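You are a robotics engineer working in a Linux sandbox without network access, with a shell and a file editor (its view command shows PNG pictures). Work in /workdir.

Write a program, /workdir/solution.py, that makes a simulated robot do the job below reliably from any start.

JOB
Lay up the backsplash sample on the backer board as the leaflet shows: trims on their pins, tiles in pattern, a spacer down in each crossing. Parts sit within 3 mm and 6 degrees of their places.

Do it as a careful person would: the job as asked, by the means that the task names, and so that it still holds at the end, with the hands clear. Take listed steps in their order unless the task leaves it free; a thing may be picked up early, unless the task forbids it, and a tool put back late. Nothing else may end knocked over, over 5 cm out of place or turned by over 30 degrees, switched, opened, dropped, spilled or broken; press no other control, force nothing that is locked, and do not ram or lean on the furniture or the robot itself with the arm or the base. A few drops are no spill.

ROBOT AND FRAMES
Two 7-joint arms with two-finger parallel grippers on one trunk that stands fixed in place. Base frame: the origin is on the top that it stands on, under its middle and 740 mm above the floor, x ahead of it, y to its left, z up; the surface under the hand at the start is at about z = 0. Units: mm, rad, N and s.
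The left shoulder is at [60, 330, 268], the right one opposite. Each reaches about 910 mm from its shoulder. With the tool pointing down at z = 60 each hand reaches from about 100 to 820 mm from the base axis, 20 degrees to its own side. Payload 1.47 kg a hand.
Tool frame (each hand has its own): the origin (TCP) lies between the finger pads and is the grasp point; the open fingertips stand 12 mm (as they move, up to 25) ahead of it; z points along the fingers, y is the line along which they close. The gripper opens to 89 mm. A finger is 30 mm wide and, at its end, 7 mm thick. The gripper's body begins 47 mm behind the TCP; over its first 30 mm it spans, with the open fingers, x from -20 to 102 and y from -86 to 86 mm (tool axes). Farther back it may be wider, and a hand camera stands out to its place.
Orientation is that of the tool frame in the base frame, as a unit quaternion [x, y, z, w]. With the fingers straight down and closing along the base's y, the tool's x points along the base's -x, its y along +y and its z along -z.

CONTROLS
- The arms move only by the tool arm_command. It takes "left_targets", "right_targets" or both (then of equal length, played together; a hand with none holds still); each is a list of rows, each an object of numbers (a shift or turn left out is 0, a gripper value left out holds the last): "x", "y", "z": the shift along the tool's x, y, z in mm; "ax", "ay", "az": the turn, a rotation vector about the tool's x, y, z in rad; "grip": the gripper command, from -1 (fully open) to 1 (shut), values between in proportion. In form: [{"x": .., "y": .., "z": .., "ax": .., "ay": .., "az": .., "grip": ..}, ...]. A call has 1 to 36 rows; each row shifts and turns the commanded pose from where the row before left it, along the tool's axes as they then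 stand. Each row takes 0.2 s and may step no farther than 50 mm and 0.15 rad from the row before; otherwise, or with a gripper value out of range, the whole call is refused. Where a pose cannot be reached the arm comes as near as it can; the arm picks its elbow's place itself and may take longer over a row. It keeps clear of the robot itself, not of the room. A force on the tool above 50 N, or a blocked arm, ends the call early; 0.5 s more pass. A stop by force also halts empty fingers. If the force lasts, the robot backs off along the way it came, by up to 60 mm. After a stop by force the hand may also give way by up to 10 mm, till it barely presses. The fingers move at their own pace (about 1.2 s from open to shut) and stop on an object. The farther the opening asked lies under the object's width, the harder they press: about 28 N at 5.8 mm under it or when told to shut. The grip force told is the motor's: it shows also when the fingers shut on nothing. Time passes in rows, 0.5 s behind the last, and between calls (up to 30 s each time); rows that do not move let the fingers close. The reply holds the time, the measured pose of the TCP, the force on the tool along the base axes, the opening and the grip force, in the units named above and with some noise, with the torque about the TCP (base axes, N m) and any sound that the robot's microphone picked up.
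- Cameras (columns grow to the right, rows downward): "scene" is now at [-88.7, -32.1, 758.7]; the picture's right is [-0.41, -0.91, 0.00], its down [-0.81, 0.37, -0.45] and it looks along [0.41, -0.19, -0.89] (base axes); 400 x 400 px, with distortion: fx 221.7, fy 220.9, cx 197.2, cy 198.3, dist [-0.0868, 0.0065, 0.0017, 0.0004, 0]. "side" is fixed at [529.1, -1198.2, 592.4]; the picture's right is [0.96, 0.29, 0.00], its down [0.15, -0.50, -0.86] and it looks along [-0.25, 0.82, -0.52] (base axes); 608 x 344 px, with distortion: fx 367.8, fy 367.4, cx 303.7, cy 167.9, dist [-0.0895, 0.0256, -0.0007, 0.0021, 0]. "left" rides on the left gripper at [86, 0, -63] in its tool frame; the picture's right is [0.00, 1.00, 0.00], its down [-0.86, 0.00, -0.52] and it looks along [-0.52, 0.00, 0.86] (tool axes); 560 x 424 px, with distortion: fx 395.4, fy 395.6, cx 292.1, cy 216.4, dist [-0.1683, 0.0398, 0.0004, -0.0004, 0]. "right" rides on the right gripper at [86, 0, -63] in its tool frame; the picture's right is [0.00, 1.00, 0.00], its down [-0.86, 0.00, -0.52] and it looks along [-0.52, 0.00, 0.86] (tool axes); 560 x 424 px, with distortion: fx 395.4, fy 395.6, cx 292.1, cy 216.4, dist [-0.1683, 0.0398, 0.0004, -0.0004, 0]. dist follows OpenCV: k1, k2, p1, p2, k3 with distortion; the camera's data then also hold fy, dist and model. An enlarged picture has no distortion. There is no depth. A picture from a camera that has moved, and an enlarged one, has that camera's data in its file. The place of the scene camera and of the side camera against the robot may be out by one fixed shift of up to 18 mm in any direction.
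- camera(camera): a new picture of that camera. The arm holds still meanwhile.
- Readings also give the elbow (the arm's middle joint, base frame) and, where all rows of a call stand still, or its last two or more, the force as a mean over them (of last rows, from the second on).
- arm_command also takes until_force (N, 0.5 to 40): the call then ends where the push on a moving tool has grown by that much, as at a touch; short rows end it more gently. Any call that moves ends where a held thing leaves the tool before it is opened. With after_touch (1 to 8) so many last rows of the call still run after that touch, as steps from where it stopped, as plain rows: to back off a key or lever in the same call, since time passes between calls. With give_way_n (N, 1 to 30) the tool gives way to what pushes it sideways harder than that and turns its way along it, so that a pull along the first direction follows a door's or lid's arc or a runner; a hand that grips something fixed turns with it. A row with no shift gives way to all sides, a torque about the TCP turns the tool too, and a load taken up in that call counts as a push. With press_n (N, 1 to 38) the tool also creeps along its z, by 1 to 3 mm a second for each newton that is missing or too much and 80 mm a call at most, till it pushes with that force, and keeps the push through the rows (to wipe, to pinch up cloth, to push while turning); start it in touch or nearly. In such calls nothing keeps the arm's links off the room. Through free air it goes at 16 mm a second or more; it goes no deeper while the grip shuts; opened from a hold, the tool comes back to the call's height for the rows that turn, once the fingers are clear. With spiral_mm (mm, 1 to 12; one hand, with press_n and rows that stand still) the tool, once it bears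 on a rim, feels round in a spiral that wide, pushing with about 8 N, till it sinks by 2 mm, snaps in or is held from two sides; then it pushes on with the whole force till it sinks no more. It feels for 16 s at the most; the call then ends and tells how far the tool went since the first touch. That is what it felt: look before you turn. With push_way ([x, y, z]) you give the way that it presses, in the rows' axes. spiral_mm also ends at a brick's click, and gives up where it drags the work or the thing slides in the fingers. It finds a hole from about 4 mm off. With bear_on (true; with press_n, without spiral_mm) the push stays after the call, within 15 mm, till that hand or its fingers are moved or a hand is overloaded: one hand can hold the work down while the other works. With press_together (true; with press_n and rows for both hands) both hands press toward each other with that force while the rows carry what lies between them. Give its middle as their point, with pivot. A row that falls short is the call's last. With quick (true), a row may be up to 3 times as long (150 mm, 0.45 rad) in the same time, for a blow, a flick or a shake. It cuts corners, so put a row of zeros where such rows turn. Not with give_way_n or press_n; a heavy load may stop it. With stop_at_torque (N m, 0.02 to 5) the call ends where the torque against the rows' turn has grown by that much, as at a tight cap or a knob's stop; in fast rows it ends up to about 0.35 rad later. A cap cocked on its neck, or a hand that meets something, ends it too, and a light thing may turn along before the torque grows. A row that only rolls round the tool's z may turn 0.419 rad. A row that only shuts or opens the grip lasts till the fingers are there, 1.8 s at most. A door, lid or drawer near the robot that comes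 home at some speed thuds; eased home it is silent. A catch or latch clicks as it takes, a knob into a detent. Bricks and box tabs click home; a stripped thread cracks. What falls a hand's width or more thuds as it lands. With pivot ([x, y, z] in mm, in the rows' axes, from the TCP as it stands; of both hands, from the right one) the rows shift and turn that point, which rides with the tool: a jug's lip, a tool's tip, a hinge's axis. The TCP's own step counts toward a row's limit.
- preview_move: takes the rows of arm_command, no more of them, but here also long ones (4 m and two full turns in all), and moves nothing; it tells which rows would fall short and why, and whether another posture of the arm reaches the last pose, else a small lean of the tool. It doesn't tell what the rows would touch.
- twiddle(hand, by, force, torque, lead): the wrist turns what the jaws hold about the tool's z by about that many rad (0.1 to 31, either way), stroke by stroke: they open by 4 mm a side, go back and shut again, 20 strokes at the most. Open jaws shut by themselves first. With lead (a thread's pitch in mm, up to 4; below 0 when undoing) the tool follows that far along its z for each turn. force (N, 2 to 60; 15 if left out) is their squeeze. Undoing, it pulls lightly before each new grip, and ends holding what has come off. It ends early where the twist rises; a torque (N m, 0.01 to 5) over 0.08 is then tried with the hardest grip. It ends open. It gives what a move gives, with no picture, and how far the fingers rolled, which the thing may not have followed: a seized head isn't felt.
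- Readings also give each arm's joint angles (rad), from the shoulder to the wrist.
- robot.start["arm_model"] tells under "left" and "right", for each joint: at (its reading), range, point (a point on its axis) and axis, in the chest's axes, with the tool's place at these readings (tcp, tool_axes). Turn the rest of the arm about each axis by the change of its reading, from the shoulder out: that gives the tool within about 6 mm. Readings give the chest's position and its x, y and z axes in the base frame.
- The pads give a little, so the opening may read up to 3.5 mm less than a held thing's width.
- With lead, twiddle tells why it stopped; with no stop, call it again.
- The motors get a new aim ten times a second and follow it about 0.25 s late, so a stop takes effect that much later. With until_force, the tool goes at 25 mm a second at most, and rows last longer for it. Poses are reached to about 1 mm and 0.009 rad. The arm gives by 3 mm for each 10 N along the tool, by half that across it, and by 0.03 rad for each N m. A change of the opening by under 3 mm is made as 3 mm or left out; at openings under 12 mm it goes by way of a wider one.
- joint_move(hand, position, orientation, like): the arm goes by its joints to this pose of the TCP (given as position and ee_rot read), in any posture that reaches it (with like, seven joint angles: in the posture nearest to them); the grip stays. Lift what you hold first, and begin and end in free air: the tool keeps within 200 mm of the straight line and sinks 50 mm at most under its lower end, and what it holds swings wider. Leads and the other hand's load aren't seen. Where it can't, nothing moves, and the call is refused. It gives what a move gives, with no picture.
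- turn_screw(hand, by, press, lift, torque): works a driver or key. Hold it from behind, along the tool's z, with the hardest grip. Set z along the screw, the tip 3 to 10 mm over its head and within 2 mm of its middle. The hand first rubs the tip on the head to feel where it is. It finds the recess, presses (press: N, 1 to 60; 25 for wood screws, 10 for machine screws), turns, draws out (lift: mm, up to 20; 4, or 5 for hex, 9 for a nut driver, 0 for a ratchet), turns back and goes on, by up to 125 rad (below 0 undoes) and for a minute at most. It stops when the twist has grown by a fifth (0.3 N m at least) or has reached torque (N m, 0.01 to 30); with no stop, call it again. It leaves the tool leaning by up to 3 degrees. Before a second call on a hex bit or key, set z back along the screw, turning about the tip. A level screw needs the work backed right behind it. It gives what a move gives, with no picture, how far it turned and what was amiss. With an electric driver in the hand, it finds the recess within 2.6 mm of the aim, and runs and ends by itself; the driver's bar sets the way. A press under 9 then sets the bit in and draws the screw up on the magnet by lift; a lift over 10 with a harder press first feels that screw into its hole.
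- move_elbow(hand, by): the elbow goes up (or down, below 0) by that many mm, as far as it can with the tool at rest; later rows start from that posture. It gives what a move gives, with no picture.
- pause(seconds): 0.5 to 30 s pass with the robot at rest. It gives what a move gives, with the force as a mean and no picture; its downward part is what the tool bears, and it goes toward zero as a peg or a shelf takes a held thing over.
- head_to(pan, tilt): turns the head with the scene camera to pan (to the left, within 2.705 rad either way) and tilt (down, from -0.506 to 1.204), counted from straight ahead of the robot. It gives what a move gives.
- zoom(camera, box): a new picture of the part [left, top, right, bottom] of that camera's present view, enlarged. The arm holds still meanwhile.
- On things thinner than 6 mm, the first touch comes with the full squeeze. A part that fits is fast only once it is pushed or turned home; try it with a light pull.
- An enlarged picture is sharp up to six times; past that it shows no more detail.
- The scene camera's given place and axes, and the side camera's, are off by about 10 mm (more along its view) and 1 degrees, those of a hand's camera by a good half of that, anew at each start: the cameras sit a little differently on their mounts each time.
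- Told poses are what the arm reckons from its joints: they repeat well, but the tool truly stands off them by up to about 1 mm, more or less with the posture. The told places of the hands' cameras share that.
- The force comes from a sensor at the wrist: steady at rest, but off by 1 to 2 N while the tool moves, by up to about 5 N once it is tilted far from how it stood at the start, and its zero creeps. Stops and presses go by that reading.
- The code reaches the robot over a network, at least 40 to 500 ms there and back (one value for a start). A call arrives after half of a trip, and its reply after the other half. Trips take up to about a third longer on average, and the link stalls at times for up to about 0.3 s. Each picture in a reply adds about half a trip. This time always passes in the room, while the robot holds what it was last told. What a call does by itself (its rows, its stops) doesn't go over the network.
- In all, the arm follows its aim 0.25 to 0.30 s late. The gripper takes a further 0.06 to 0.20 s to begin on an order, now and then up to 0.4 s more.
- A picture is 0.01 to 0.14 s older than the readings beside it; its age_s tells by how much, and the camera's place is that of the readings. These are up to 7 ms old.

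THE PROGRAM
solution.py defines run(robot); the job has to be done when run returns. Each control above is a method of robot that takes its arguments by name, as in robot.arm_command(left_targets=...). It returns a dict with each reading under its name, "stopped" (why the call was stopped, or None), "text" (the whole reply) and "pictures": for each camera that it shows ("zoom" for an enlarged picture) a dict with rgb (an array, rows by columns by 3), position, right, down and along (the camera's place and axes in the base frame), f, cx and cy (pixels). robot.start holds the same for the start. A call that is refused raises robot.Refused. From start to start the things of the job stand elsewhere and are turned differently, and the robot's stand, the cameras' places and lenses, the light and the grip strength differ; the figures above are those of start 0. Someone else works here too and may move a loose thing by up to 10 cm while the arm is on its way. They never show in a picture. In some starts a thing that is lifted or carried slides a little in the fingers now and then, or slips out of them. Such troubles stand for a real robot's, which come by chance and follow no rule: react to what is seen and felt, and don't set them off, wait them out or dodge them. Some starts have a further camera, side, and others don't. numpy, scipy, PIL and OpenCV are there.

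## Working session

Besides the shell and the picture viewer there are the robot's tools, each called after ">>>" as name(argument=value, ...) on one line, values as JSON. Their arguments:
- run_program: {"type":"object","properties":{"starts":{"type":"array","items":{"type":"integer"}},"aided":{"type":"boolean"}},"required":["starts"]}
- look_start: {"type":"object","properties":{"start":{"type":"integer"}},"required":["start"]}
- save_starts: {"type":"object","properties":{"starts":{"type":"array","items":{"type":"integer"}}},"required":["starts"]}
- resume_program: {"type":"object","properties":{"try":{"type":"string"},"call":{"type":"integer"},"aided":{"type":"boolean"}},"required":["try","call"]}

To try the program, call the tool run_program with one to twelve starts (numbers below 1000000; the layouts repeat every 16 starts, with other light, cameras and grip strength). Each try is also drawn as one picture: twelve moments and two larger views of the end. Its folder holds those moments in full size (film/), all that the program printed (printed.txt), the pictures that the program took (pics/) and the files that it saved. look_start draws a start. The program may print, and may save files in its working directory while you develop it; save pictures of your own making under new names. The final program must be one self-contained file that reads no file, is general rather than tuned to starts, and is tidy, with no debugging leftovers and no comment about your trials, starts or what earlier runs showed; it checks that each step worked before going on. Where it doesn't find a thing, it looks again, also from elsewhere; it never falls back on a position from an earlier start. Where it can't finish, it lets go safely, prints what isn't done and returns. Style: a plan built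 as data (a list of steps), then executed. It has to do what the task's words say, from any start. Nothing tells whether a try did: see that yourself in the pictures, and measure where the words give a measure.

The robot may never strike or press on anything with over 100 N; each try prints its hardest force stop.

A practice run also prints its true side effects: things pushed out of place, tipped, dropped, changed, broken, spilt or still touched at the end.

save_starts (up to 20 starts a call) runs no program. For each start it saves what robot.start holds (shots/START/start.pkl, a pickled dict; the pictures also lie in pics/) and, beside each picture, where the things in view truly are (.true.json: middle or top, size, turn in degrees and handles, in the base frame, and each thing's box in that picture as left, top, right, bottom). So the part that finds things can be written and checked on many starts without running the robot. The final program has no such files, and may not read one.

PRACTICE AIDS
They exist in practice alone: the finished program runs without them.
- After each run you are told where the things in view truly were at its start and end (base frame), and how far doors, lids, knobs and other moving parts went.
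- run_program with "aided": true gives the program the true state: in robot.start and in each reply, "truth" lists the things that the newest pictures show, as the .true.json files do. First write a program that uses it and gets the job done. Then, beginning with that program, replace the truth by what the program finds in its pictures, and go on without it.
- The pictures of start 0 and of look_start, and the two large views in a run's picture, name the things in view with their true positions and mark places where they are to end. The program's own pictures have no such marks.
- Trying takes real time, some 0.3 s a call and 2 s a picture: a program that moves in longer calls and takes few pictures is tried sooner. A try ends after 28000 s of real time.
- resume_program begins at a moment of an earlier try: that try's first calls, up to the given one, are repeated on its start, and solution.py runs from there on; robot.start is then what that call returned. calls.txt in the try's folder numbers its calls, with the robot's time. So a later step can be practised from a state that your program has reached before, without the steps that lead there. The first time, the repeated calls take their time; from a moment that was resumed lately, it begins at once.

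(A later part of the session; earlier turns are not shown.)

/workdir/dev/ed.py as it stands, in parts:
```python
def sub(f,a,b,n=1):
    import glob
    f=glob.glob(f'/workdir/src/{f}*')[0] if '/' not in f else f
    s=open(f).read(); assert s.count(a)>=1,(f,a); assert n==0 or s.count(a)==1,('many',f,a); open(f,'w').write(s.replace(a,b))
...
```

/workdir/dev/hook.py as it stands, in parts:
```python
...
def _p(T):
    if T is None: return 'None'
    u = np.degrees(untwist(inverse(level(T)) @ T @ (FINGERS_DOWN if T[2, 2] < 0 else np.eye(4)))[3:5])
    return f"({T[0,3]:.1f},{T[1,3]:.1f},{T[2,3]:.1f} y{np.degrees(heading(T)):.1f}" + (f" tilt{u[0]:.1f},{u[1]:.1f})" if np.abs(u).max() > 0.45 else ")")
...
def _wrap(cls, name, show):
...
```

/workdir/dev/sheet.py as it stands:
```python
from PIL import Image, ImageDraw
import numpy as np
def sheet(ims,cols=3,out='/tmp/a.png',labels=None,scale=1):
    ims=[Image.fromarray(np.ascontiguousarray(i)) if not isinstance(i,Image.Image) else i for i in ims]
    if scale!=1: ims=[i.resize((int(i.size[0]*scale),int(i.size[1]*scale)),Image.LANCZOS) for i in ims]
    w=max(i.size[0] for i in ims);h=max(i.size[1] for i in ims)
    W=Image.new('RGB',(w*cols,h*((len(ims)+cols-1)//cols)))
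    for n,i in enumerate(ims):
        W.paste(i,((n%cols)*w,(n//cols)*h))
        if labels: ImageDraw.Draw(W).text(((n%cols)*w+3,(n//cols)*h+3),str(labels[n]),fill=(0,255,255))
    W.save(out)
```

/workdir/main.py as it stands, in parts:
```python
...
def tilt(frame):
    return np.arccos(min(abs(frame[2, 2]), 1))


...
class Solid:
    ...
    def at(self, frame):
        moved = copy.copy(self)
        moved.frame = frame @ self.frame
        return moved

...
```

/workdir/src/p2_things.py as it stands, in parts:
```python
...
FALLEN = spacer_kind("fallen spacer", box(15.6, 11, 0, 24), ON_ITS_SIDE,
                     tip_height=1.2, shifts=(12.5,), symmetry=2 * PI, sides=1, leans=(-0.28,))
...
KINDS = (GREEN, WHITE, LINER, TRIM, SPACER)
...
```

```bash
cd /workdir && cat src/p8*.py; cat dev/hook.py dev/job.py dev/fallen.py dev/build.py dev/L dev/util.py
```

```text
# -------------------------------------------------------------------------------------- the job

ATTEMPTS = 10
ON_BOARD = spread(3, 3, 0.02, 0.01, 0.01, 3)
ALLOWED = 2.4               # the misfit at which a part no longer counts as laid
PECKS = ((0, 0), (0, 0), (1, 0), (-1, 0), (0, 1), (0, -1), (1, 1), (-1, -1), (1, -1), (-1, 1))


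class Job(Handler):
    """Lays the parts on the board and checks them there."""

    def target(self, step):
        """Where the step's part is to be set down, in the board's frame."""
        if step.kind is not SPACER:
            return pose(y=step.lead) @ step.place
        corners = np.vstack([apply(at, lattice(*((-half, half) for half in laid.kind.body.half[:2]), (0,)))
                             for laid, at in self.laid.items() if laid.lead])
        nearest = np.sort(corners[np.argsort(norm(corners - step.place[:3, 3]))[:4]], axis=0)
        return pose(*nearest[1:3].mean(axis=0))         # the middle of what the four tiles leave open

    def line_up(self, place):
        """The tool pose that puts the held part at the place, from pictures that show part and board."""
        arm, kind = self.held.arm, self.held.part.kind
        for _ in range(3):
            picture = arm.picture()
            at = self.in_hand(picture)
            board = self.register(picture, [kind.body.at(at)])
            seen = inverse(board) @ at
            seen = level(seen) if tilt(seen) < 0.035 else seen
            board = level(board)
            goal = board @ place @ pose(yaw=self.held.turn) @ inverse(seen) @ inverse(board) @ picture.tool
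            if tilt(goal) > 0.36 or apart(goal, picture.tool) > 40:
                raise Setback(f"the {kind.name} has slid too far in the fingers")
            if alike(raised(goal, HOVER_HEIGHT), picture.tool, 3, 2):
                break
            arm.go(raised(goal, HOVER_HEIGHT))
        return goal

    def seat(self, step, place):
        """Lower the held part till it is down, starting afresh whenever it lands on something."""
        arm = self.held.arm
        inward = -2.5 * np.sign(step.x) * (step.lead > 0)        # keeps a tile off the trim beside it
        for x, y in PECKS:
            goal = self.line_up(place)
            start = pose(*self.board[:2, :2] @ (x + inward, y), HOVER_HEIGHT - 3) @ goal
            arm.go_exactly(start)
            short = arm.feel_down(HOVER_HEIGHT, 4 if step.lead else 7)
            self.check_hold()
            if short < 7:
                break
            arm.go(raised(arm.aim, 5), raised(goal, HOVER_HEIGHT))
        else:
            raise Setback(f"the {step.kind.name} does not go down")
        if step.lead:
            arm.go_exactly(at_height(goal, arm.tool[2, 3] + 0.5))

    def fit_on_board(self, picture, kind, at, board, but=None):
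        """Fit a part near a pose in the board's frame, minding what stands in front of it."""
        solids = [BATTEN.at(board), *(step.kind.body.at(board @ laid) for step, laid in self.laid.items() if step is not but),
                  *(part.solid for part in self.loose if apart(part.at, board @ at) > 10)]
        solids = [solid.grown(1.5) for solid in solids] + self.screens()
        fits = []
        for x, y in ((0, 0), (6, 0), (-6, 0), (0, 6), (0, -6)):
            fits.append(picture.fit(kind.model, board @ pose(x, y) @ at_height(at, BOARD_TOP), ON_BOARD, 4, solids))
            if fits[0].support > 0.85:
                break
        return max(fits, key=lambda fit: fit.merit - 4 * (fit is not fits[0]))

    def gauge(self, picture, part, pinning=0):
        """Measure a part that lies on the board.  Gives its pose in the board's frame, and that frame."""
        board = self.register(picture)
        fit = self.fit_on_board(picture, part.kind, inverse(self.board) @ part.at, board)
        if fit.support < 0.55 or fit.pinning < pinning:
            raise Setback(f"the {part.kind.name} does not lie where it was put")
        at = at_height(level(inverse(board) @ fit.at), BOARD_TOP)
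        part.at = self.board @ at
        return at, level(board)

    def close_view(self, step):
        """A picture from straight over a part's inner end, where its height does not distort the measure."""
        routes, half = [], step.kind.body.half[0] * (step.lead > 0)
        for end in (-np.sign(step.x),) if step.x else (-1, 1):
            for yaw, back, cost in ((PI * (end < 0), 78, 0), (PI / 2, 45, 2), (-PI / 2, 45, 2)):
                tool = self.board @ pose(step.x + half * end, step.y, 78, yaw) @ pose(-back) @ FINGERS_DOWN
                routes.append(Route([tool], self.active.opening, cost + self.variety * self.chance.random()))
        route = self.enter(routes)
        if route is None:
            raise Setback(f"there is no view of the {step.name}")
        return route.arm.picture()

    def push_home(self, step, part, at, board):
        """Close the joint by pushing the tile with the back of a finger, where there is room for that."""
        def tool(y, lift, opening, turn):
            y += (step.kind.width + opening) / 2 + FINGER_THICKNESS
            z = BOARD_TOP + 3 + lift + fingertip(opening)
            return at_height(board @ pose(at[0, 3], y, 0, turn), z) @ FINGERS_DOWN

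        route = self.enter([
            Route([tool(y, lift, opening, turn) for y, lift in ((at[1, 3] + 6, 20), (at[1, 3] + 6, 0), (step.y + 3, 0))],
                  opening, cost, part=part) for opening, cost in ((14, 0), (0, 1)) for turn in (0, PI)])
        if route is None:
            return
        arm = route.arm
        if arm.feel_down(20, 5) > 2:
            raise Setback("a finger met something on its way down")
        arm.follow([route.stops[2]], step=3, until_force=6)
        left = 2
        for _ in range(5):
            part.at = self.board @ pose(at[0, 3], step.y + left, BOARD_TOP)
            left = self.gauge(arm.picture(), part)[0][1, 3] - step.y
            if left < 0.5:
                break
            arm.follow([pose(*self.board[:2, 1] * -0.9 * left) @ arm.aim], step=2, until_force=6)
            left *= 0.2
        part.at = self.board @ pose(at[0, 3], step.y + left, BOARD_TOP)
        back = pose(*self.board[:2, 1] * 3) @ arm.aim
        arm.go(back, raised(back, 35))

    def true_up(self, step, part):
        """Slide a tile under a fingertip till it measures right.  Gives its last measure."""
        for tolerance in (1.0, 1.1, 1.3, 1.6, 2.0, np.inf):
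            at, _ = self.gauge(self.close_view(step), part, pinning=5)
            if self.misfit(step, at) < tolerance:
                return at
            askew = abs(wrap(heading(at))) > 0.02
            points = lattice((-36, 36) if askew else (0,), (0,), (0,))
            errors = apply(step.place, points) - apply(at, points)
            worst = norm(errors).argmax()
            route = self.enter(self.drag_routes(part, self.board[:2, :2] @ errors[worst, :2], points[worst, 0]))
            if route is None:
                return at
            self.drag(route)

    @staticmethod
    def misfit(step, at):
        """How far a part is off its place: the larger of its shift in mm and its turn in degrees."""
        turn = np.degrees(wrap(heading(at) - step.yaw, step.kind.symmetry))
        return max(apart(at, step.place), abs(turn) / (2.5 if step.kind is SPACER else 1))

    def is_set_down(self, step, part):
        """Whether the part lies flat on the board at the step's place, or square and straight in front of it."""
        at = inverse(self.board) @ part.at
        lead = np.clip(at[1, 3] - step.y, 0, 2 * step.lead)
        return (part.kind is step.kind and abs(at[2, 3] - BOARD_TOP) < 2 and tilt(at) < 0.02
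                and self.misfit(step, pose(y=-lead) @ at) < (7 if step.lead else 3.5))

    def finish(self, step, part, picture):
        """Measure a part that is set down and bring a tile home; then it counts as laid."""
        part.at = turned_like(part.at, self.board @ step.place, step.kind.symmetry)
        at, board = self.gauge(picture, part)
        if step.lead and self.is_set_down(step, part) and not self.is_locked(step):
            if at[1, 3] - step.y > 5:
                self.push_home(step, part, at, board)
            at = self.true_up(step, part)
        if self.misfit(step, at) > ALLOWED:
            raise Setback(f"the {step.name} is off its place")
        self.loose.remove(part)
        self.laid[step] = at

    def lay(self, step):
        for part in self.loose:
            if self.variety < 3 and self.is_set_down(step, part):
                self.finish(step, part, self.close_view(step))
                return
        place = self.target(step)
        self.fetch(step.kind, self.board @ place)
        self.seat(step, place)
        part = Part(step.kind, self.board @ place)
        self.let_go(part)
        self.finish(step, part, self.active.picture())

    def is_locked(self, step):
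        """Whether a spacer holds the step's tile, and hides its end."""
        return step.lead and any(other.kind is SPACER and abs(other.x - step.x) < 60 and abs(other.y - step.y) < 35
                                 for other in self.laid)

    def doubtful_steps(self):
        """The steps whose parts look shifted in some picture of the whole board, and right in none."""
        self.viewpoints, doubted, cleared = [], set(), set()
        for picture in self.sweep(apply(self.board, [at[:3, 3] for at in self.laid.values()]), 170, most=4):
            board = self.register(picture)
            self.note(picture)
            for step, at in self.laid.items():
                fit = self.fit_on_board(picture, step.kind, at, board, but=step)
                shifted = self.misfit(step, inverse(board) @ fit.at) > max(2.2, self.misfit(step, at) + 0.7)
                if fit.support < 0.4 or shifted and not self.is_locked(step):
                    doubted.update([step] * (fit.match.in_view > 30))
                elif fit.hits > 20 and (fit.pinning > 3 or self.is_locked(step)):
                    cleared.add(step)
        return [step for step in PLAN if step in doubted - cleared]

    def look_over(self):
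        """Check what is laid and not covered.  A tile that has shifted is slid back."""
        try:
            steps = self.doubtful_steps()
        except Setback:
            self.refind_board()
            steps = self.doubtful_steps()
        for step in steps:
            part = Part(step.kind, self.board @ self.laid[step])
            over_it = apply(part.at, step.kind.footprint(0, step.kind.height + 3))
            if all(other.solid.distance(over_it).min() > 4 for other in self.loose):
                del self.laid[step]
                self.loose.append(part)
                self.finish(step, part, self.close_view(step))

    def empty_hand(self):
        """Let go of whatever is held, at a safe place, and lift the hand."""
        if self.still_holds():
            self.put_back()
        self.held = None
        if self.active is not None:
            self.withdraw(self.active)

    def recover(self, step):
        """After a setback: free the hand, check the board and find the part for the step again."""
        near = self.active.tool[:3, 3]
        self.empty_hand()
        self.search([step.kind], near)
        if self.laid:
            self.look_over()

    def work(self):
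        """Do the first open step of the plan till none is left, trying each again after setbacks."""
        setbacks, troubled = dict.fromkeys(PLAN, 0), False
        while self.open_steps():
            step = self.open_steps()[0]
            self.variety = setbacks[step] // 2 * 2.0
            try:
                if troubled:
                    self.recover(step)
                else:
                    self.lay(step)
                    if step.then_check:
                        self.look_over()
                    self.snags = []
                troubled = False
            except Setback:
                setbacks[step] += 1
                if setbacks[step] == ATTEMPTS:
                    raise
                troubled = True

    def stand_clear(self):
        try:
            self.empty_hand()
        except Setback as setback:
            print(f"While letting go: {setback}.")
        if self.active is not None:
            self.park(self.active)


def run(robot):
    job = Job(robot)
    try:
        job.survey()
        job.work()
    except Setback as setback:
        print(f"Stopped: {setback}.")
    job.stand_clear()
    missing = [step.name for step in job.open_steps()]
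    print("Not done: " + "; ".join(missing) if missing else "The sample is laid up.")


# ---- development hooks (not part of the final program)
import pickle as _pickle, time as _time, traceback as _tb, functools as _ft
np.set_printoptions(precision=2, suppress=True, linewidth=220)
_LOG = open('log.txt', 'w', buffering=1)
_S = dict(t=0, n=0, job=None, calls=0)
def _log(*a):
    print(f"[{_S['t']:6.1f} c{_S['calls']}]", *a, file=_LOG)
def _p(T):
    if T is None: return 'None'
    u = np.degrees(untwist(inverse(level(T)) @ T @ (FINGERS_DOWN if T[2, 2] < 0 else np.eye(4)))[3:5])
    return f"({T[0,3]:.1f},{T[1,3]:.1f},{T[2,3]:.1f} y{np.degrees(heading(T)):.1f}" + (f" tilt{u[0]:.1f},{u[1]:.1f})" if np.abs(u).max() > 0.45 else ")")
class _Robot:
    def __init__(s, r): s._r = r; s.start = r.start; s.Refused = r.Refused
    def __getattr__(s, name):
        f = getattr(s._r, name)
        def call(**kw):
            _S['calls'] += 1
            try: r = f(**kw)
            except s.Refused as e:
                _log('REFUSED', name, str(e)[:250]); raise
            _S['t'] = r.get('t', _S['t'])
            if name == 'preview_move':
                if 'fall short' in r['text']: _log('PREVIEW', r['text'][:400].replace('\n', ' '))
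            elif name in ('camera', 'zoom'): _S['last'] = r
            else:
                h = kw.get('hand') or ('left' if 'left_targets' in kw else 'right')
                T = frame_of(r[h + '_position'], Rotation.from_quat(r[h + '_ee_rot']).as_matrix().T)
                extra = {k: v for k, v in kw.items() if k in ('until_force', 'press_n', 'spiral_mm')}
                if name == 'joint_move': extra = 'dq %.2f' % np.abs(np.array(kw['like']) - r[h + '_joint angles']).max()
                snd = [l for l in r['text'].split('\n') if any(w in l.lower() for w in ('sound', 'thud', 'click', 'crack', 'heard'))]
                _log('   .', name[:5], h[0], len(kw.get(h + '_targets', [])), _p(T), 'w', r[h + '_width'], 'F', r[h + '_ft_force'], 'q', np.round(r[h + '_joint angles'], 2).tolist(), extra or '', ('STOP ' + str(r['stopped'])) if r['stopped'] else '', snd or '')
            return r
        return call
def _wrap(cls, name, show):
    f = getattr(cls, name)
    @_ft.wraps(f)
    def g(self, *a, **k):
        t = _time.process_time()
        r = f(self, *a, **k)
        try:
            m = show(self, r, *a, **k)
            if m is not None: _log(name, m, '[cpu %.2f]' % (_time.process_time() - t))
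        except Exception as e: _log(name, 'logfail', repr(e))
        return r
    setattr(cls, name, g)
def _save_picture(arm, pic):
    _S['n'] += 1; pic.n = _S['n']; j = _S['job']
    shot = dict(_S['last']['pictures'][arm.side]); ok, png = cv2.imencode('.png', shot.pop('rgb'))
    state = dict(n=pic.n, t=_S['t'], side=arm.side, shot=shot, png=png, tool=arm.tool, opening=arm.opening, mount=arm.mount, grey=arm.grey, armboard=arm.board, angles=arm.angles,
                 board=j.board, leaflet=j.leaflet, loose=[(p.kind.name, p.at, p.seen_from) for p in j.loose], laid={s.name: a for s, a in j.laid.items()}, truth=_S['last'].get('truth'), worktop=j.worktop and j.worktop.points)
    with open('pics.pkl', 'ab') as f: _pickle.dump(state, f)
    return f"#{pic.n} {arm.side}"
_wrap(Arm, 'picture', _save_picture)
_wrap(Bench, 'spot_board', lambda s, r, pic: f"#{pic.n} {_p(r[0])} {r[1]:.2f}")
_wrap(Bench, 'fit_board', lambda s, r, pic, guess, *a, **k: f"#{pic.n} hits {r.hits}/{r.match.in_view} pin{r.pinning} d {untwist(inverse(pic.tool) @ r.at @ inverse(guess) @ pic.tool) * (1, 1, 1, 57.3, 57.3, 57.3)}")
_wrap(Bench, 'calibrate', lambda s, r, arm, views: f"{arm.side} {untwist(arm.mount) * (1, 1, 1, 57.3, 57.3, 57.3)} board {_p(arm.board)} res {[round(float(np.median(np.abs(p.errors(m, arm.board)))), 2) for p, m in views]}")
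_wrap(Bench, 'find_leaflet', lambda s, r, pics: _p(inverse(s.board) @ s.leaflet))
_wrap(Bench, 'note', lambda s, r, pic, w=None: (f'wanted {_p(w.at)} ' if w else '') + f"#{pic.n} " + ' '.join(f"{k.name[:5]}:{sum(p.kind is k for p in s.loose)}" for k in KINDS))
_wrap(Bench, 'survey', lambda s, r: '\n' + '\n'.join(f"        {p.kind.name} {_p(p.at)} from {p.seen_from:.0f}" for p in s.loose))
_wrap(Mover, 'enter', lambda s, r, routes: f"{len(routes)} routes -> " + (f"{r.arm.side} cost {r.cost:.1f} " + ' '.join(_p(t) for t in r.stops) if r else 'NONE'))
_wrap(Mover, 'travel', lambda s, r, arm, q, goal: None if r else f"FAILED {arm.side} {_p(goal)} {q}")
_init = Bench.__init__
def _init2(self, robot):
    _S['job'] = self; _init(self, robot)
Bench.__init__ = _init2
_sb = Setback.__init__
def _sb2(self, *a):
    _sb(self, *a); _log('SETBACK', *a)
Setback.__init__ = _sb2
def _truth(j, kindname=None, near=None):
    t = _S['last'].get('truth')
    if not t or near is None: return ''
    b = [x for x in t if x['name'] != 'backer board']
    if not b: return ''
    x = min(b, key=lambda x: norm(np.array(x['centre'][:2]) - near[:2, 3]))
    return f" TRUE {x['centre']} y{x['yaw']} t{x['tilt']}"
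def _fit(f): return f"{f.hits}/{f.match.in_view} pin{f.pinning}"
_pf = Picture.fit
def _pf2(self, *a, **k):
    r = _pf(self, *a, **k); _S.setdefault('fits', []).append(r); _S['fits'] = _S['fits'][-50:]; return r
Picture.fit = _pf2
def _best(at): return next((_fit(f) for f in _S['fits'][::-1] if f.at is at), _fit(_S['fits'][-1]))
_wrap(Handler, 'in_hand', lambda s, r, pic: f"#{pic.n} hold {_p(s.held.hold)} {_best(r)}")
_wrap(Handler, 'pick_up', lambda s, r, route: f"{route.part.kind.name} {_p(route.part.at)} hold {_p(route.hold)} w {route.arm.opening}" + _truth(s, near=route.part.at))
_wrap(Job, 'line_up', lambda s, r, place: f"goal {_p(r)} from {_p(s.held.arm.tool)}")
_wrap(Arm, 'feel_down', lambda s, r, by, force: f"by {by:.1f} short {r:.1f}")
_wrap(Job, 'gauge', lambda s, r, pic, part, **k: f"#{pic.n} {part.kind.name} {_p(r[0])} {_fit(_S['fits'][-1])}" + _truth(s, near=part.at))
_wrap(Handler, 'move_aside', lambda s, r, *a: f"-> {r}")
_drag = Handler.drag
def _drag2(route):
    _log('drag', route.part.kind.name, (route.stops[2] - route.stops[1])[:2, 3] @ _S['job'].board[:2, :2], _p(route.stops[1])); _drag(route)
Handler.drag = staticmethod(_drag2)
_wrap(Handler, 'drag_clear', lambda s, r, *a: f"-> {r}")
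_wrap(Job, 'lay', lambda s, r, step: f"===== {step.name}: {_p(s.laid[step])} misfit {s.misfit(step, s.laid[step]):.2f}")
_wrap(Job, 'doubtful_steps', lambda s, r: f"DOUBT {[x.name for x in r]}")
_wrap(Bench, 'refind_board', lambda s, r: f"REFOUND {_p(s.board)}")
_run = run
def run(robot):
    try: _run(_Robot(robot))
    except Exception: _log(_tb.format_exc()); print(_tb.format_exc()[-600:])
    print(_S['t'], _S['n'], 'cpu %.0f' % _time.process_time(), 'setbacks', open('log.txt').read().count('SETBACK'))


def _run(robot):
    job = Job(robot); job.survey(); rng = np.random.default_rng(int(job.board[0, 3] * 100))
    for n in range(4):
        try:
            parts = [p for p in job.loose if p.kind is SPACER]
            route = job.approach([parts[rng.integers(len(parts))]], lambda part: job.carry_routes(part))
            if route is None: continue
            job.pick_up(route); arm = route.arm
            arm.go(route.stops[LIFT]); _log('INJECT knock')
            arm.follow([at_height(arm.aim @ pitched(0.75), 42)])
            arm.set_opening(40); job.held = None
            arm.follow([route.stops[LIFT]]); job.withdraw(arm)
            job.search([SPACER], arm.tool[:3, 3])
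            for k in range(3):
                try:
                    fallen = [p for p in job.loose if p.kind is FALLEN] or [job.loose[-1]]
                    if fallen[0].kind is SPACER:
                        job.approach(fallen, lambda part: job.carry_routes(part)); break
                    if job.move_aside(fallen):
                        job.note(job.active.picture()); _log('RIGHTED?', job.loose[-1].kind.name)
                    else: job.drag_clear(fallen)
                except Setback:
                    job.empty_hand(); job.search([SPACER], arm.tool[:3, 3])
        except Setback:
            job.empty_hand()
    job.stand_clear()
import glob,sys
src=''.join(open(f).read() for f in sorted(glob.glob('/workdir/src/p*.py')))
open('/workdir/main.py','w').write(src)
if len(sys.argv)>1 and sys.argv[1]=='final': open('/workdir/solution.py','w').write(src)
elif len(sys.argv)>1: open('/workdir/solution.py','w').write(src+''.join(open(f'/workdir/dev/{h}.py').read() for h in sys.argv[1:]))
#!/bin/bash
# usage: L run [from-time] [to-time] ; hides plain calls unless V=1
f=$(ls -d /workdir/runs/$1*|head -1)/log.txt
awk -v a=${2:-0} -v b=${3:-99999} '{t=substr($0,2,6)+0; if($0~/^\[/) on=(t>=a&&t<=b); if(on) print}' $f | { if [ -z "$V" ]; then grep -v '^\[[^]]*\]    \. ' ; else cat; fi; } | sed -e 's/ \[cpu 0\.[0-9]*\]//' -e 's/ q \[[^]]*\]//' -e 's/  */ /g' | cut -c1-${W:-170}
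import sys,pickle,time,json,glob; sys.path[:0]=['/workdir','/workdir/dev']
from main import *
import main
from sheet import sheet
np.set_printoptions(precision=2,suppress=True,linewidth=220)
def P(T):
    if T is None: return 'None'
    return f"({T[0,3]:.1f},{T[1,3]:.1f},{T[2,3]:.1f} y{np.degrees(heading(T)):.1f})"
class FakeRobot:
    def __init__(s,n): s.start=pickle.load(open(f'/workdir/shots/{n}/start.pkl','rb'))
def draw(pic,items,scale=1.0,base=None):
    im=cv2.resize(pic.rgb,None,fx=scale,fy=scale,interpolation=cv2.INTER_CUBIC) if base is None else base
    for it,col in items:
        if isinstance(it,Solid):
            sk=outline(it,(0,0,0),2); f=np.einsum('nfk,nk->nf',sk[:,2:4],pic.eye-sk[:,0])>0
            px=pic.pixels(sk[f[:,0]!=f[:,1],0])
        elif isinstance(it,Fit):
            for p in it.match.pixels: cv2.circle(im,tuple(np.rint(((p+.5)*scale-.5)*4).astype(int)),3,(255,255,0),-1,cv2.LINE_AA,2)
            px=pic.pixels(apply(it.at,it.match.points))
        else: px=pic.pixels(it)
        for p in px: cv2.circle(im,tuple(np.rint(((p+.5)*scale-.5)*4).astype(int)),3,col,-1,cv2.LINE_AA,2)
    return im
def load(run):
    d=glob.glob(f'/workdir/runs/{run}*')[0] if not run.startswith('/') else run
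    out=[]
    with open(d+'/pics.pkl','rb') as f:
        while True:
            try: out.append(pickle.load(f))
            except (EOFError,pickle.UnpicklingError): break
    return out
def restore(s,cls=None,calib=None):
    b=(cls or getattr(main,'Job',Bench))(FakeRobot(0))
    arm=b.arms[s['side']=='right']
    c=calib or s
    arm.tool,arm.opening,arm.mount,arm.grey,arm.board=s['tool'],s['opening'],c['mount'],c['grey'],c['armboard']
    arm.aim=arm.tool; arm.angles=s['angles']
    b.board,b.leaflet=c['board'],c['leaflet']
    if b.leaflet is not None: b.tall+=[CARD.at(b.leaflet),CARD_FOOT.at(b.leaflet)]
    if b.board is not None:
        b.cells=apply(b.board,lattice(np.arange(-600,601,40),np.arange(-440,441,40),(0,))); b.is_table=np.zeros(len(b.cells),bool)
    K={k.name:k for k in KINDS}; S={t.name:t for t in PLAN}
    S.update({f'row {t.name[-1]}, {t.name[:-9]}':t for t in PLAN})
    b.loose=[Part(K[n],at,d) for n,at,d in s['loose']]; b.laid={S[n]:at for n,at in s['laid'].items()}
    if s.get('worktop') is not None: b.add_to_worktop(s['worktop'])
    elif b.leaflet is not None:
        b.add_to_worktop(b.board_points(b.board))
        for p in b.loose: b.add_to_worktop(apply(p.at,p.kind.footprint(0)))
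    b.active=arm
    pic=Picture(dict(s['shot'],rgb=cv2.imdecode(s['png'],1)),arm); pic.n=s['n']
    return b,pic
```

```bash
cd /workdir && head -5 dev/job.py; cat dev/show.py; cat dev/ed.py; ls runs/016_start210; cat runs/016_start210/printed.txt | tail; grep -n "=====\|SETBACK\|drag\|PREVIEW\|NONE" runs/016_start210/log.txt | cut -c1-220 | tail -50
```

```text
def _truth(j, kindname=None, near=None):
    t = _S['last'].get('truth')
    if not t or near is None: return ''
    b = [x for x in t if x['name'] != 'backer board']
    if not b: return ''
import sys; sys.path.insert(0,'/workdir/dev')
from util import *
# usage: show.py run:n run:n ... ; draws known loose parts
ims=[];lab=[];C={}
for a in sys.argv[1:]:
    run,n=a.split(':'); run=run if '_' in run else glob.glob(f'/workdir/runs/*_start{run}')[-1].split('/')[-1]
    if run not in C: C[run]={s['n']:s for s in load(run)}
    for k in n.split(','):
        b,pic=restore(C[run][int(k)]); nxt=C[run].get(int(k)+1,C[run][int(k)]); K={x.name:x for x in KINDS}
        items=[(K[nm].body.at(at),(255,0,255)) for nm,at,_ in nxt['loose']]+[(s,(0,255,255)) for s in b.tall[2:]]
        ims.append(draw(pic,items)); lab.append(f'{run[-3:]} #{k}')
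sheet(ims,cols=min(3,len(ims)),out='/tmp/v.png',labels=lab)
def sub(f,a,b,n=1):
    import glob
    f=glob.glob(f'/workdir/src/{f}*')[0] if '/' not in f else f
    s=open(f).read(); assert s.count(a)>=1,(f,a); assert n==0 or s.count(a)==1,('many',f,a); open(f,'w').write(s.replace(a,b))
def block(f,start,end,new):
    """replace from the text start up to (not including) the text end"""
    import glob
    f=glob.glob(f'/workdir/src/{f}*')[0] if '/' not in f else f
    s=open(f).read(); i=s.index(start); j=s.index(end,i+1) if end else len(s); open(f,'w').write(s[:i]+new+s[j:])
calls.txt
film
film.png
log.txt
pics
printed.txt
solution.py
Stopped: no white tile can be brought to its place.
Not done: right white tile of row 4; middle green tile of row 4; left spacer over row 1; right spacer over row 1; left spacer over row 2; right spacer over row 2; left spacer over row 3; right spacer over row 3
719:[   0.0 c0] enter 14 routes -> NONE [cpu 0.01]
720:[   0.0 c0] enter 14 routes -> NONE [cpu 0.01]
721:[   0.0 c0] enter 14 routes -> NONE [cpu 0.01]
722:[   0.0 c0] enter 14 routes -> NONE [cpu 0.01]
723:[   0.0 c0] enter 14 routes -> NONE [cpu 0.01]
724:[   0.0 c0] enter 14 routes -> NONE [cpu 0.01]
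725:[   0.0 c0] enter 14 routes -> NONE [cpu 0.01]
726:[   0.0 c0] enter 14 routes -> NONE [cpu 0.01]
727:[   0.0 c0] enter 14 routes -> NONE [cpu 0.01]
728:[   0.0 c0] enter 14 routes -> NONE [cpu 0.01]
729:[   0.0 c0] enter 14 routes -> NONE [cpu 0.01]
730:[   0.0 c0] enter 14 routes -> NONE [cpu 0.01]
731:[   0.0 c0] enter 14 routes -> NONE [cpu 0.01]
732:[   0.0 c0] enter 14 routes -> NONE [cpu 0.01]
733:[   0.0 c0] enter 14 routes -> NONE [cpu 0.01]
734:[   0.0 c0] enter 14 routes -> NONE [cpu 0.01]
735:[   0.0 c0] enter 14 routes -> NONE [cpu 0.01]
736:[   0.0 c0] enter 14 routes -> NONE [cpu 0.01]
737:[   0.0 c0] enter 14 routes -> NONE [cpu 0.01]
738:[   0.0 c0] enter 14 routes -> NONE [cpu 0.01]
739:[   0.0 c0] enter 14 routes -> NONE [cpu 0.01]
740:[   0.0 c0] SETBACK no white tile can be brought to its place
756:[   0.0 c0] enter 32 routes -> NONE [cpu 0.01]
757:[   0.0 c0] enter 14 routes -> NONE [cpu 0.01]
758:[   0.0 c0] enter 14 routes -> NONE [cpu 0.01]
759:[   0.0 c0] enter 14 routes -> NONE [cpu 0.01]
760:[   0.0 c0] enter 14 routes -> NONE [cpu 0.01]
761:[   0.0 c0] enter 14 routes -> NONE [cpu 0.01]
762:[   0.0 c0] enter 14 routes -> NONE [cpu 0.01]
763:[   0.0 c0] enter 14 routes -> NONE [cpu 0.01]
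764:[   0.0 c0] enter 14 routes -> NONE [cpu 0.01]
765:[   0.0 c0] enter 14 routes -> NONE [cpu 0.01]
766:[   0.0 c0] enter 14 routes -> NONE [cpu 0.01]
767:[   0.0 c0] enter 14 routes -> NONE [cpu 0.01]
768:[   0.0 c0] enter 14 routes -> NONE [cpu 0.01]
769:[   0.0 c0] enter 14 routes -> NONE [cpu 0.01]
770:[   0.0 c0] enter 14 routes -> NONE [cpu 0.01]
771:[   0.0 c0] enter 14 routes -> NONE [cpu 0.01]
772:[   0.0 c0] enter 14 routes -> NONE [cpu 0.01]
773:[   0.0 c0] enter 14 routes -> NONE [cpu 0.01]
774:[   0.0 c0] enter 14 routes -> NONE [cpu 0.01]
775:[   0.0 c0] enter 14 routes -> NONE [cpu 0.01]
776:[   0.0 c0] enter 14 routes -> NONE [cpu 0.01]
777:[   0.0 c0] enter 14 routes -> NONE [cpu 0.01]
778:[   0.0 c0] enter 14 routes -> NONE [cpu 0.01]
779:[   0.0 c0] enter 14 routes -> NONE [cpu 0.01]
780:[   0.0 c0] enter 14 routes -> NONE [cpu 0.01]
781:[   0.0 c0] enter 14 routes -> NONE [cpu 0.01]
782:[   0.0 c0] enter 14 routes -> NONE [cpu 0.01]
783:[   0.0 c0] SETBACK no white tile can be brought to its place
```

```bash
cd /workdir && python3 - <<'E'
import sys; sys.path.insert(0,'dev')
from ed import *
sub('/workdir/dev/job.py',"_run = run\n","""_wrap(Job, 'finish', lambda s, r, step, *a: f"----- {step.name}")
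_wrap(Bench, 'measure', lambda s, r, pic, kind, guess, known: f"ODD #{pic.n} {r.kind.name} {_p(r.at)}" if r and (r.kind is FALLEN or tilt(r.at) > 0.02 or r.at[2, 3] > 1 and not known) else None)
_run = run
""")
sub('/workdir/dev/util.py',"K={k.name:k for k in KINDS}","K={k.name:k for k in (*KINDS,FALLEN)}")
sub('/workdir/dev/show.py',"K={x.name:x for x in KINDS}","K={x.name:x for x in (*KINDS,FALLEN)}")
E
grep -v "logfail" runs/016_start210/log.txt | grep -v "14 routes -> NONE" | cut -c1-260 | tail -60; ls runs/016_start210/pics | tail -5
```

```text
[   0.0 c0] enter 247 routes -> right cost -12.0 (369.3,-321.4,170.0 y-60.0) [cpu 0.02]
[   0.0 c0] fit_board #141 hits 685/895 pin333 d [ 0.55 -0.4   0.41 -0.04 -0.04 -0.11] [cpu 0.05]
[   0.0 c0] note #141 green:1 white:1 blue :0 trim:0 space:6 [cpu 0.43]
[   0.0 c0] enter 250 routes -> right cost -12.0 (217.4,-20.5,170.0 y60.0) [cpu 0.02]
[   0.0 c0] fit_board #142 hits 362/412 pin194 d [-0.31 -0.99 -0.05 -0.44  0.31 -0.18] [cpu 0.04]
[   0.0 c0] note #142 green:1 white:1 blue :0 trim:0 space:6 [cpu 0.13]
[   0.0 c0] enter 32 routes -> NONE [cpu 0.01]
[   0.0 c0] SETBACK no white tile can be brought to its place
[   0.0 c0] enter 250 routes -> right cost -11.9 (238.0,42.2,200.0 y30.0) [cpu 0.02]
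[   0.0 c0] note #143 green:1 white:1 blue :0 trim:0 space:6 [cpu 0.22]
[   0.0 c0] enter 250 routes -> right cost -12.0 (331.0,-206.4,170.0 y-30.0) [cpu 0.02]
[   0.0 c0] fit_board #144 hits 549/648 pin207 d [-0.41 -0.15 -0.44 -0.03  0.3  -0.11] [cpu 0.05]
[   0.0 c0] note #144 green:1 white:1 blue :0 trim:0 space:6 [cpu 0.34]
[   0.0 c0] enter 247 routes -> right cost -12.0 (369.3,-321.4,170.0 y-60.0) [cpu 0.02]
[   0.0 c0] fit_board #145 hits 696/896 pin332 d [ 0.63 -0.5   0.28 -0.07 -0.06 -0.09] [cpu 0.06]
[   0.0 c0] note #145 green:1 white:1 blue :0 trim:0 space:6 [cpu 0.46]
[   0.0 c0] enter 250 routes -> right cost -12.0 (217.4,-20.5,170.0 y60.0) [cpu 0.02]
[   0.0 c0] fit_board #146 hits 357/412 pin186 d [-0.19 -1.04 -0.29 -0.46  0.37 -0.19] [cpu 0.04]
[   0.0 c0] note #146 green:1 white:1 blue :0 trim:0 space:6 [cpu 0.13]
[   0.0 c0] enter 32 routes -> NONE [cpu 0.01]
[   0.0 c0] SETBACK no white tile can be brought to its place
[   0.0 c0] enter 250 routes -> right cost -11.9 (238.1,43.0,200.0 y30.0) [cpu 0.02]
[   0.0 c0] note #147 green:1 white:1 blue :0 trim:0 space:6 [cpu 0.21]
[   0.0 c0] enter 250 routes -> right cost -12.0 (331.0,-206.4,170.0 y-30.0) [cpu 0.02]
[   0.0 c0] fit_board #148 hits 541/645 pin208 d [-0.36 -0.22 -0.38 -0.    0.3  -0.1 ] [cpu 0.05]
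[   0.0 c0] note #148 green:1 white:1 blue :0 trim:0 space:6 [cpu 0.50]
[   0.0 c0] enter 247 routes -> right cost -12.0 (369.3,-321.4,170.0 y-60.0) [cpu 0.02]
[   0.0 c0] fit_board #149 hits 697/899 pin337 d [ 0.65 -0.31  0.46 -0.05 -0.09 -0.09] [cpu 0.05]
[   0.0 c0] note #149 green:1 white:1 blue :0 trim:0 space:6 [cpu 0.47]
[   0.0 c0] enter 250 routes -> right cost -12.0 (217.4,-20.5,170.0 y60.0) [cpu 0.02]
[   0.0 c0] fit_board #150 hits 361/415 pin193 d [-0.08 -1.21 -0.13 -0.43  0.35 -0.2 ] [cpu 0.03]
[   0.0 c0] note #150 green:1 white:1 blue :0 trim:0 space:6 [cpu 0.14]
[   0.0 c0] enter 32 routes -> NONE [cpu 0.01]
[   0.0 c0] SETBACK no white tile can be brought to its place
[   0.0 c0] enter 250 routes -> right cost -11.9 (238.0,42.0,200.0 y30.0) [cpu 0.02]
[   0.0 c0] note #151 green:1 white:1 blue :0 trim:0 space:6 [cpu 0.22]
[   0.0 c0] enter 250 routes -> right cost -12.0 (331.0,-206.4,170.0 y-30.0) [cpu 0.02]
[   0.0 c0] fit_board #152 hits 527/646 pin213 d [-0.23 -1.91 -1.83 -0.64  0.33 -0.1 ] [cpu 0.05]
[   0.0 c0] note #152 green:1 white:1 blue :0 trim:0 space:6 [cpu 0.31]
[   0.0 c0] enter 247 routes -> right cost -12.0 (369.3,-321.4,170.0 y-60.0) [cpu 0.02]
[   0.0 c0] fit_board #153 hits 687/893 pin323 d [ 0.53 -0.43  0.14 -0.   -0.05 -0.1 ] [cpu 0.06]
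[   0.0 c0] note #153 green:1 white:1 blue :0 trim:0 space:6 [cpu 0.45]
[   0.0 c0] enter 250 routes -> right cost -12.0 (217.4,-20.5,170.0 y60.0) [cpu 0.02]
[   0.0 c0] fit_board #154 hits 363/409 pin195 d [-0.14 -1.17 -0.23 -0.44  0.34 -0.21] [cpu 0.03]
[   0.0 c0] note #154 green:1 white:1 blue :0 trim:0 space:6 [cpu 0.13]
[   0.0 c0] enter 32 routes -> NONE [cpu 0.01]
[   0.0 c0] SETBACK no white tile can be brought to its place
[   0.0 c0] enter 250 routes -> right cost -11.9 (237.4,42.6,200.0 y30.0) [cpu 0.02]
[   0.0 c0] note #155 green:1 white:1 blue :0 trim:0 space:6 [cpu 0.19]
[   0.0 c0] enter 250 routes -> right cost -12.0 (331.0,-206.4,170.0 y-30.0) [cpu 0.02]
[   0.0 c0] fit_board #156 hits 518/646 pin205 d [-0.27 -1.54 -1.16 -0.43  0.3  -0.12] [cpu 0.05]
[   0.0 c0] note #156 green:1 white:1 blue :0 trim:0 space:6 [cpu 0.34]
[   0.0 c0] enter 247 routes -> right cost -12.0 (369.3,-321.4,170.0 y-60.0) [cpu 0.02]
[   0.0 c0] fit_board #157 hits 693/891 pin329 d [ 0.54 -0.39  0.31 -0.03 -0.08 -0.09] [cpu 0.06]
[   0.0 c0] note #157 green:1 white:1 blue :0 trim:0 space:6 [cpu 0.47]
[   0.0 c0] enter 250 routes -> right cost -12.0 (217.4,-20.5,170.0 y60.0) [cpu 0.02]
[   0.0 c0] fit_board #158 hits 368/410 pin198 d [ 0.01 -0.97 -0.46 -0.41  0.33 -0.19] [cpu 0.03]
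[   0.0 c0] note #158 green:1 white:1 blue :0 trim:0 space:6 [cpu 0.12]
[   0.0 c0] enter 32 routes -> NONE [cpu 0.01]
[   0.0 c0] SETBACK no white tile can be brought to its place
633_right.png
635_right.json
635_right.png
637_right.json
637_right.png
```

```bash
cd /workdir && grep -v "logfail" runs/016_start214/log.txt | grep -v "14 routes -> NONE" | cut -c1-260 | tail -40; grep -c . runs/016_start214/calls.txt; grep -n -i "preview" runs/016_start214/calls.txt | tail -5
```

```text
[   0.0 c0] travel FAILED left (43.9,95.2,200.0 y0.0) [ 1.64 -0.86 -0.    2.8   0.    1.2   1.64] [cpu 0.19]
[   0.0 c0] travel FAILED left (-42.7,138.5,200.0 y120.0) [ 2.06 -0.95 -0.    2.84  0.    1.25 -2.13] [cpu 0.14]
[   0.0 c0] travel FAILED left (-42.7,138.5,200.0 y150.0) [ 2.06 -0.95 -0.    2.84  0.    1.25 -1.6 ] [cpu 0.14]
[   0.0 c0] travel FAILED left (0.6,95.2,200.0 y30.0) [ 1.82 -0.83 -0.    2.79  0.    1.18  2.34] [cpu 0.21]
[   0.0 c0] travel FAILED left (-42.7,138.5,200.0 y180.0) [ 2.06 -0.95 -0.    2.84  0.    1.25 -1.08] [cpu 0.14]
[   0.0 c0] travel FAILED left (-42.7,138.5,200.0 y-120.0) [ 2.06 -0.95 -0.    2.84  0.    1.25 -0.03] [cpu 0.14]
[   0.0 c0] travel FAILED left (0.6,138.5,200.0 y30.0) [ 1.87 -1.04 -0.    2.88  0.    1.31  2.4 ] [cpu 0.21]
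[   0.0 c0] enter 219 routes -> NONE [cpu 1.43]
[   0.0 c0] travel FAILED left (242.7,-96.1,315.0 y-30.0) [ 1.17 -0.05 -0.    1.85  0.    1.34  0.64] [cpu 0.10]
[   0.0 c0] travel FAILED left (242.7,-33.6,315.0 y-30.0) [ 1.11 -0.25 -0.    2.05  0.    1.34  0.58] [cpu 0.10]
[   0.0 c0] travel FAILED left (180.2,-96.1,315.0 y-30.0) [ 1.3  -0.12 -0.    1.93  0.    1.34  0.77] [cpu 0.10]
[   0.0 c0] travel FAILED left (117.7,28.9,315.0 y150.0) [ 1.38 -0.59 -0.    2.32  0.    1.41 -2.28] [cpu 0.09]
[   0.0 c0] travel FAILED left (180.2,-33.6,315.0 y0.0) [ 1.25 -0.33 -0.    2.12  0.    1.35  1.25] [cpu 0.10]
[   0.0 c0] travel FAILED left (305.2,28.9,315.0 y-60.0) [ 0.89 -0.31 -0.    2.11  0.    1.34 -0.16] [cpu 0.09]
[   0.0 c0] travel FAILED left (305.2,-33.6,315.0 y-30.0) [ 0.98 -0.14 -0.    1.94  0.    1.34  0.45] [cpu 0.09]
[   0.0 c0] travel FAILED left (242.7,-33.6,315.0 y-90.0) [ 1.11 -0.25 -0.    2.05  0.    1.34 -0.46] [cpu 0.09]
[   0.0 c0] enter 244 routes -> NONE [cpu 0.78]
[   0.0 c0] travel FAILED left (131.9,-145.4,220.5 y-30.0) [1.42 0.05 0.   2.01 0.   1.09 0.9 ] [cpu 0.13]
[   0.0 c0] travel FAILED left (131.9,-98.6,220.5 y-30.0) [ 1.41 -0.11 -0.    2.18  0.    1.07  0.88] [cpu 0.13]
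[   0.0 c0] travel FAILED left (178.7,-51.9,220.5 y-30.0) [ 1.27 -0.22 -0.    2.3   0.    1.07  0.75] [cpu 0.13]
[   0.0 c0] travel FAILED left (178.7,-51.9,220.5 y0.0) [ 1.27 -0.22 -0.    2.3   0.    1.07  1.27] [cpu 0.14]
[   0.0 c0] travel FAILED left (131.9,-98.6,220.5 y0.0) [ 1.41 -0.1  -0.    2.18  0.    1.07  1.41] [cpu 0.14]
[   0.0 c0] travel FAILED left (131.9,-51.9,220.5 y0.0) [ 1.39 -0.26 -0.    2.33  0.    1.07  1.39] [cpu 0.14]
[   0.0 c0] travel FAILED left (178.7,-98.6,220.5 y-30.0) [ 1.3  -0.07 -0.    2.14  0.    1.07  0.78] [cpu 0.12]
[   0.0 c0] travel FAILED left (131.9,41.6,220.5 y150.0) [ 1.33 -0.6  -0.    2.6   0.    1.14 -2.34] [cpu 0.11]
[   0.0 c0] enter 241 routes -> NONE [cpu 1.07]
[   0.0 c0] travel FAILED left (340.0,-179.0,170.0 y-30.0) [1.07 0.42 0.   1.65 0.   1.07 0.54] [cpu 0.15]
[   0.0 c0] travel FAILED left (340.0,-179.0,170.0 y0.0) [1.07 0.42 0.   1.65 0.   1.07 1.07] [cpu 0.17]
[   0.0 c0] travel FAILED left (263.3,-179.0,170.0 y180.0) [ 1.19  0.31  0.    1.81  0.    1.02 -1.95] [cpu 0.14]
[   0.0 c0] travel FAILED left (340.0,-140.7,170.0 y0.0) [1.03 0.31 0.   1.81 0.   1.02 1.03] [cpu 0.17]
[   0.0 c0] travel FAILED left (301.6,-179.0,170.0 y180.0) [ 1.13  0.36  0.    1.74  0.    1.04 -2.01] [cpu 0.14]
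[   0.0 c0] travel FAILED left (340.0,-217.4,170.0 y-30.0) [1.1  0.54 0.   1.47 0.   1.13 0.57] [cpu 0.16]
[   0.0 c0] travel FAILED left (301.6,-179.0,170.0 y150.0) [ 1.13  0.36  0.    1.74  0.    1.04 -2.54] [cpu 0.15]
[   0.0 c0] travel FAILED left (301.6,-140.7,170.0 y150.0) [ 1.1   0.25  0.    1.9   0.    0.99 -2.57] [cpu 0.14]
[   0.0 c0] enter 250 routes -> NONE [cpu 1.23]
[   0.0 c0] enter 0 routes -> NONE [cpu 0.00]
[   0.0 c0] SETBACK no white tile can be brought to its place
[   0.0 c0] travel FAILED left (25.2,728.7,400.0 y95.0) [-1.66 -0.24 -0.    1.8   0.    1.58  0.  ] [cpu 0.08]
[   0.0 c0] travel FAILED left (163.6,716.6,400.0 y75.0) [-1.31 -0.24 -0.    1.8   0.    1.58  0.  ] [cpu 0.08]
[   0.0 c0] travel FAILED left (-108.9,692.7,400.0 y115.0) [-2.01 -0.24 -0.    1.8   0.    1.58  0.  ] [cpu 0.09]
963
803:803 1209.1 s preview_move
881:881 1364.8 s preview_move
884:884 1366.2 s preview_move
954:954 1507.8 s preview_move
957:957 1509.3 s preview_move
```

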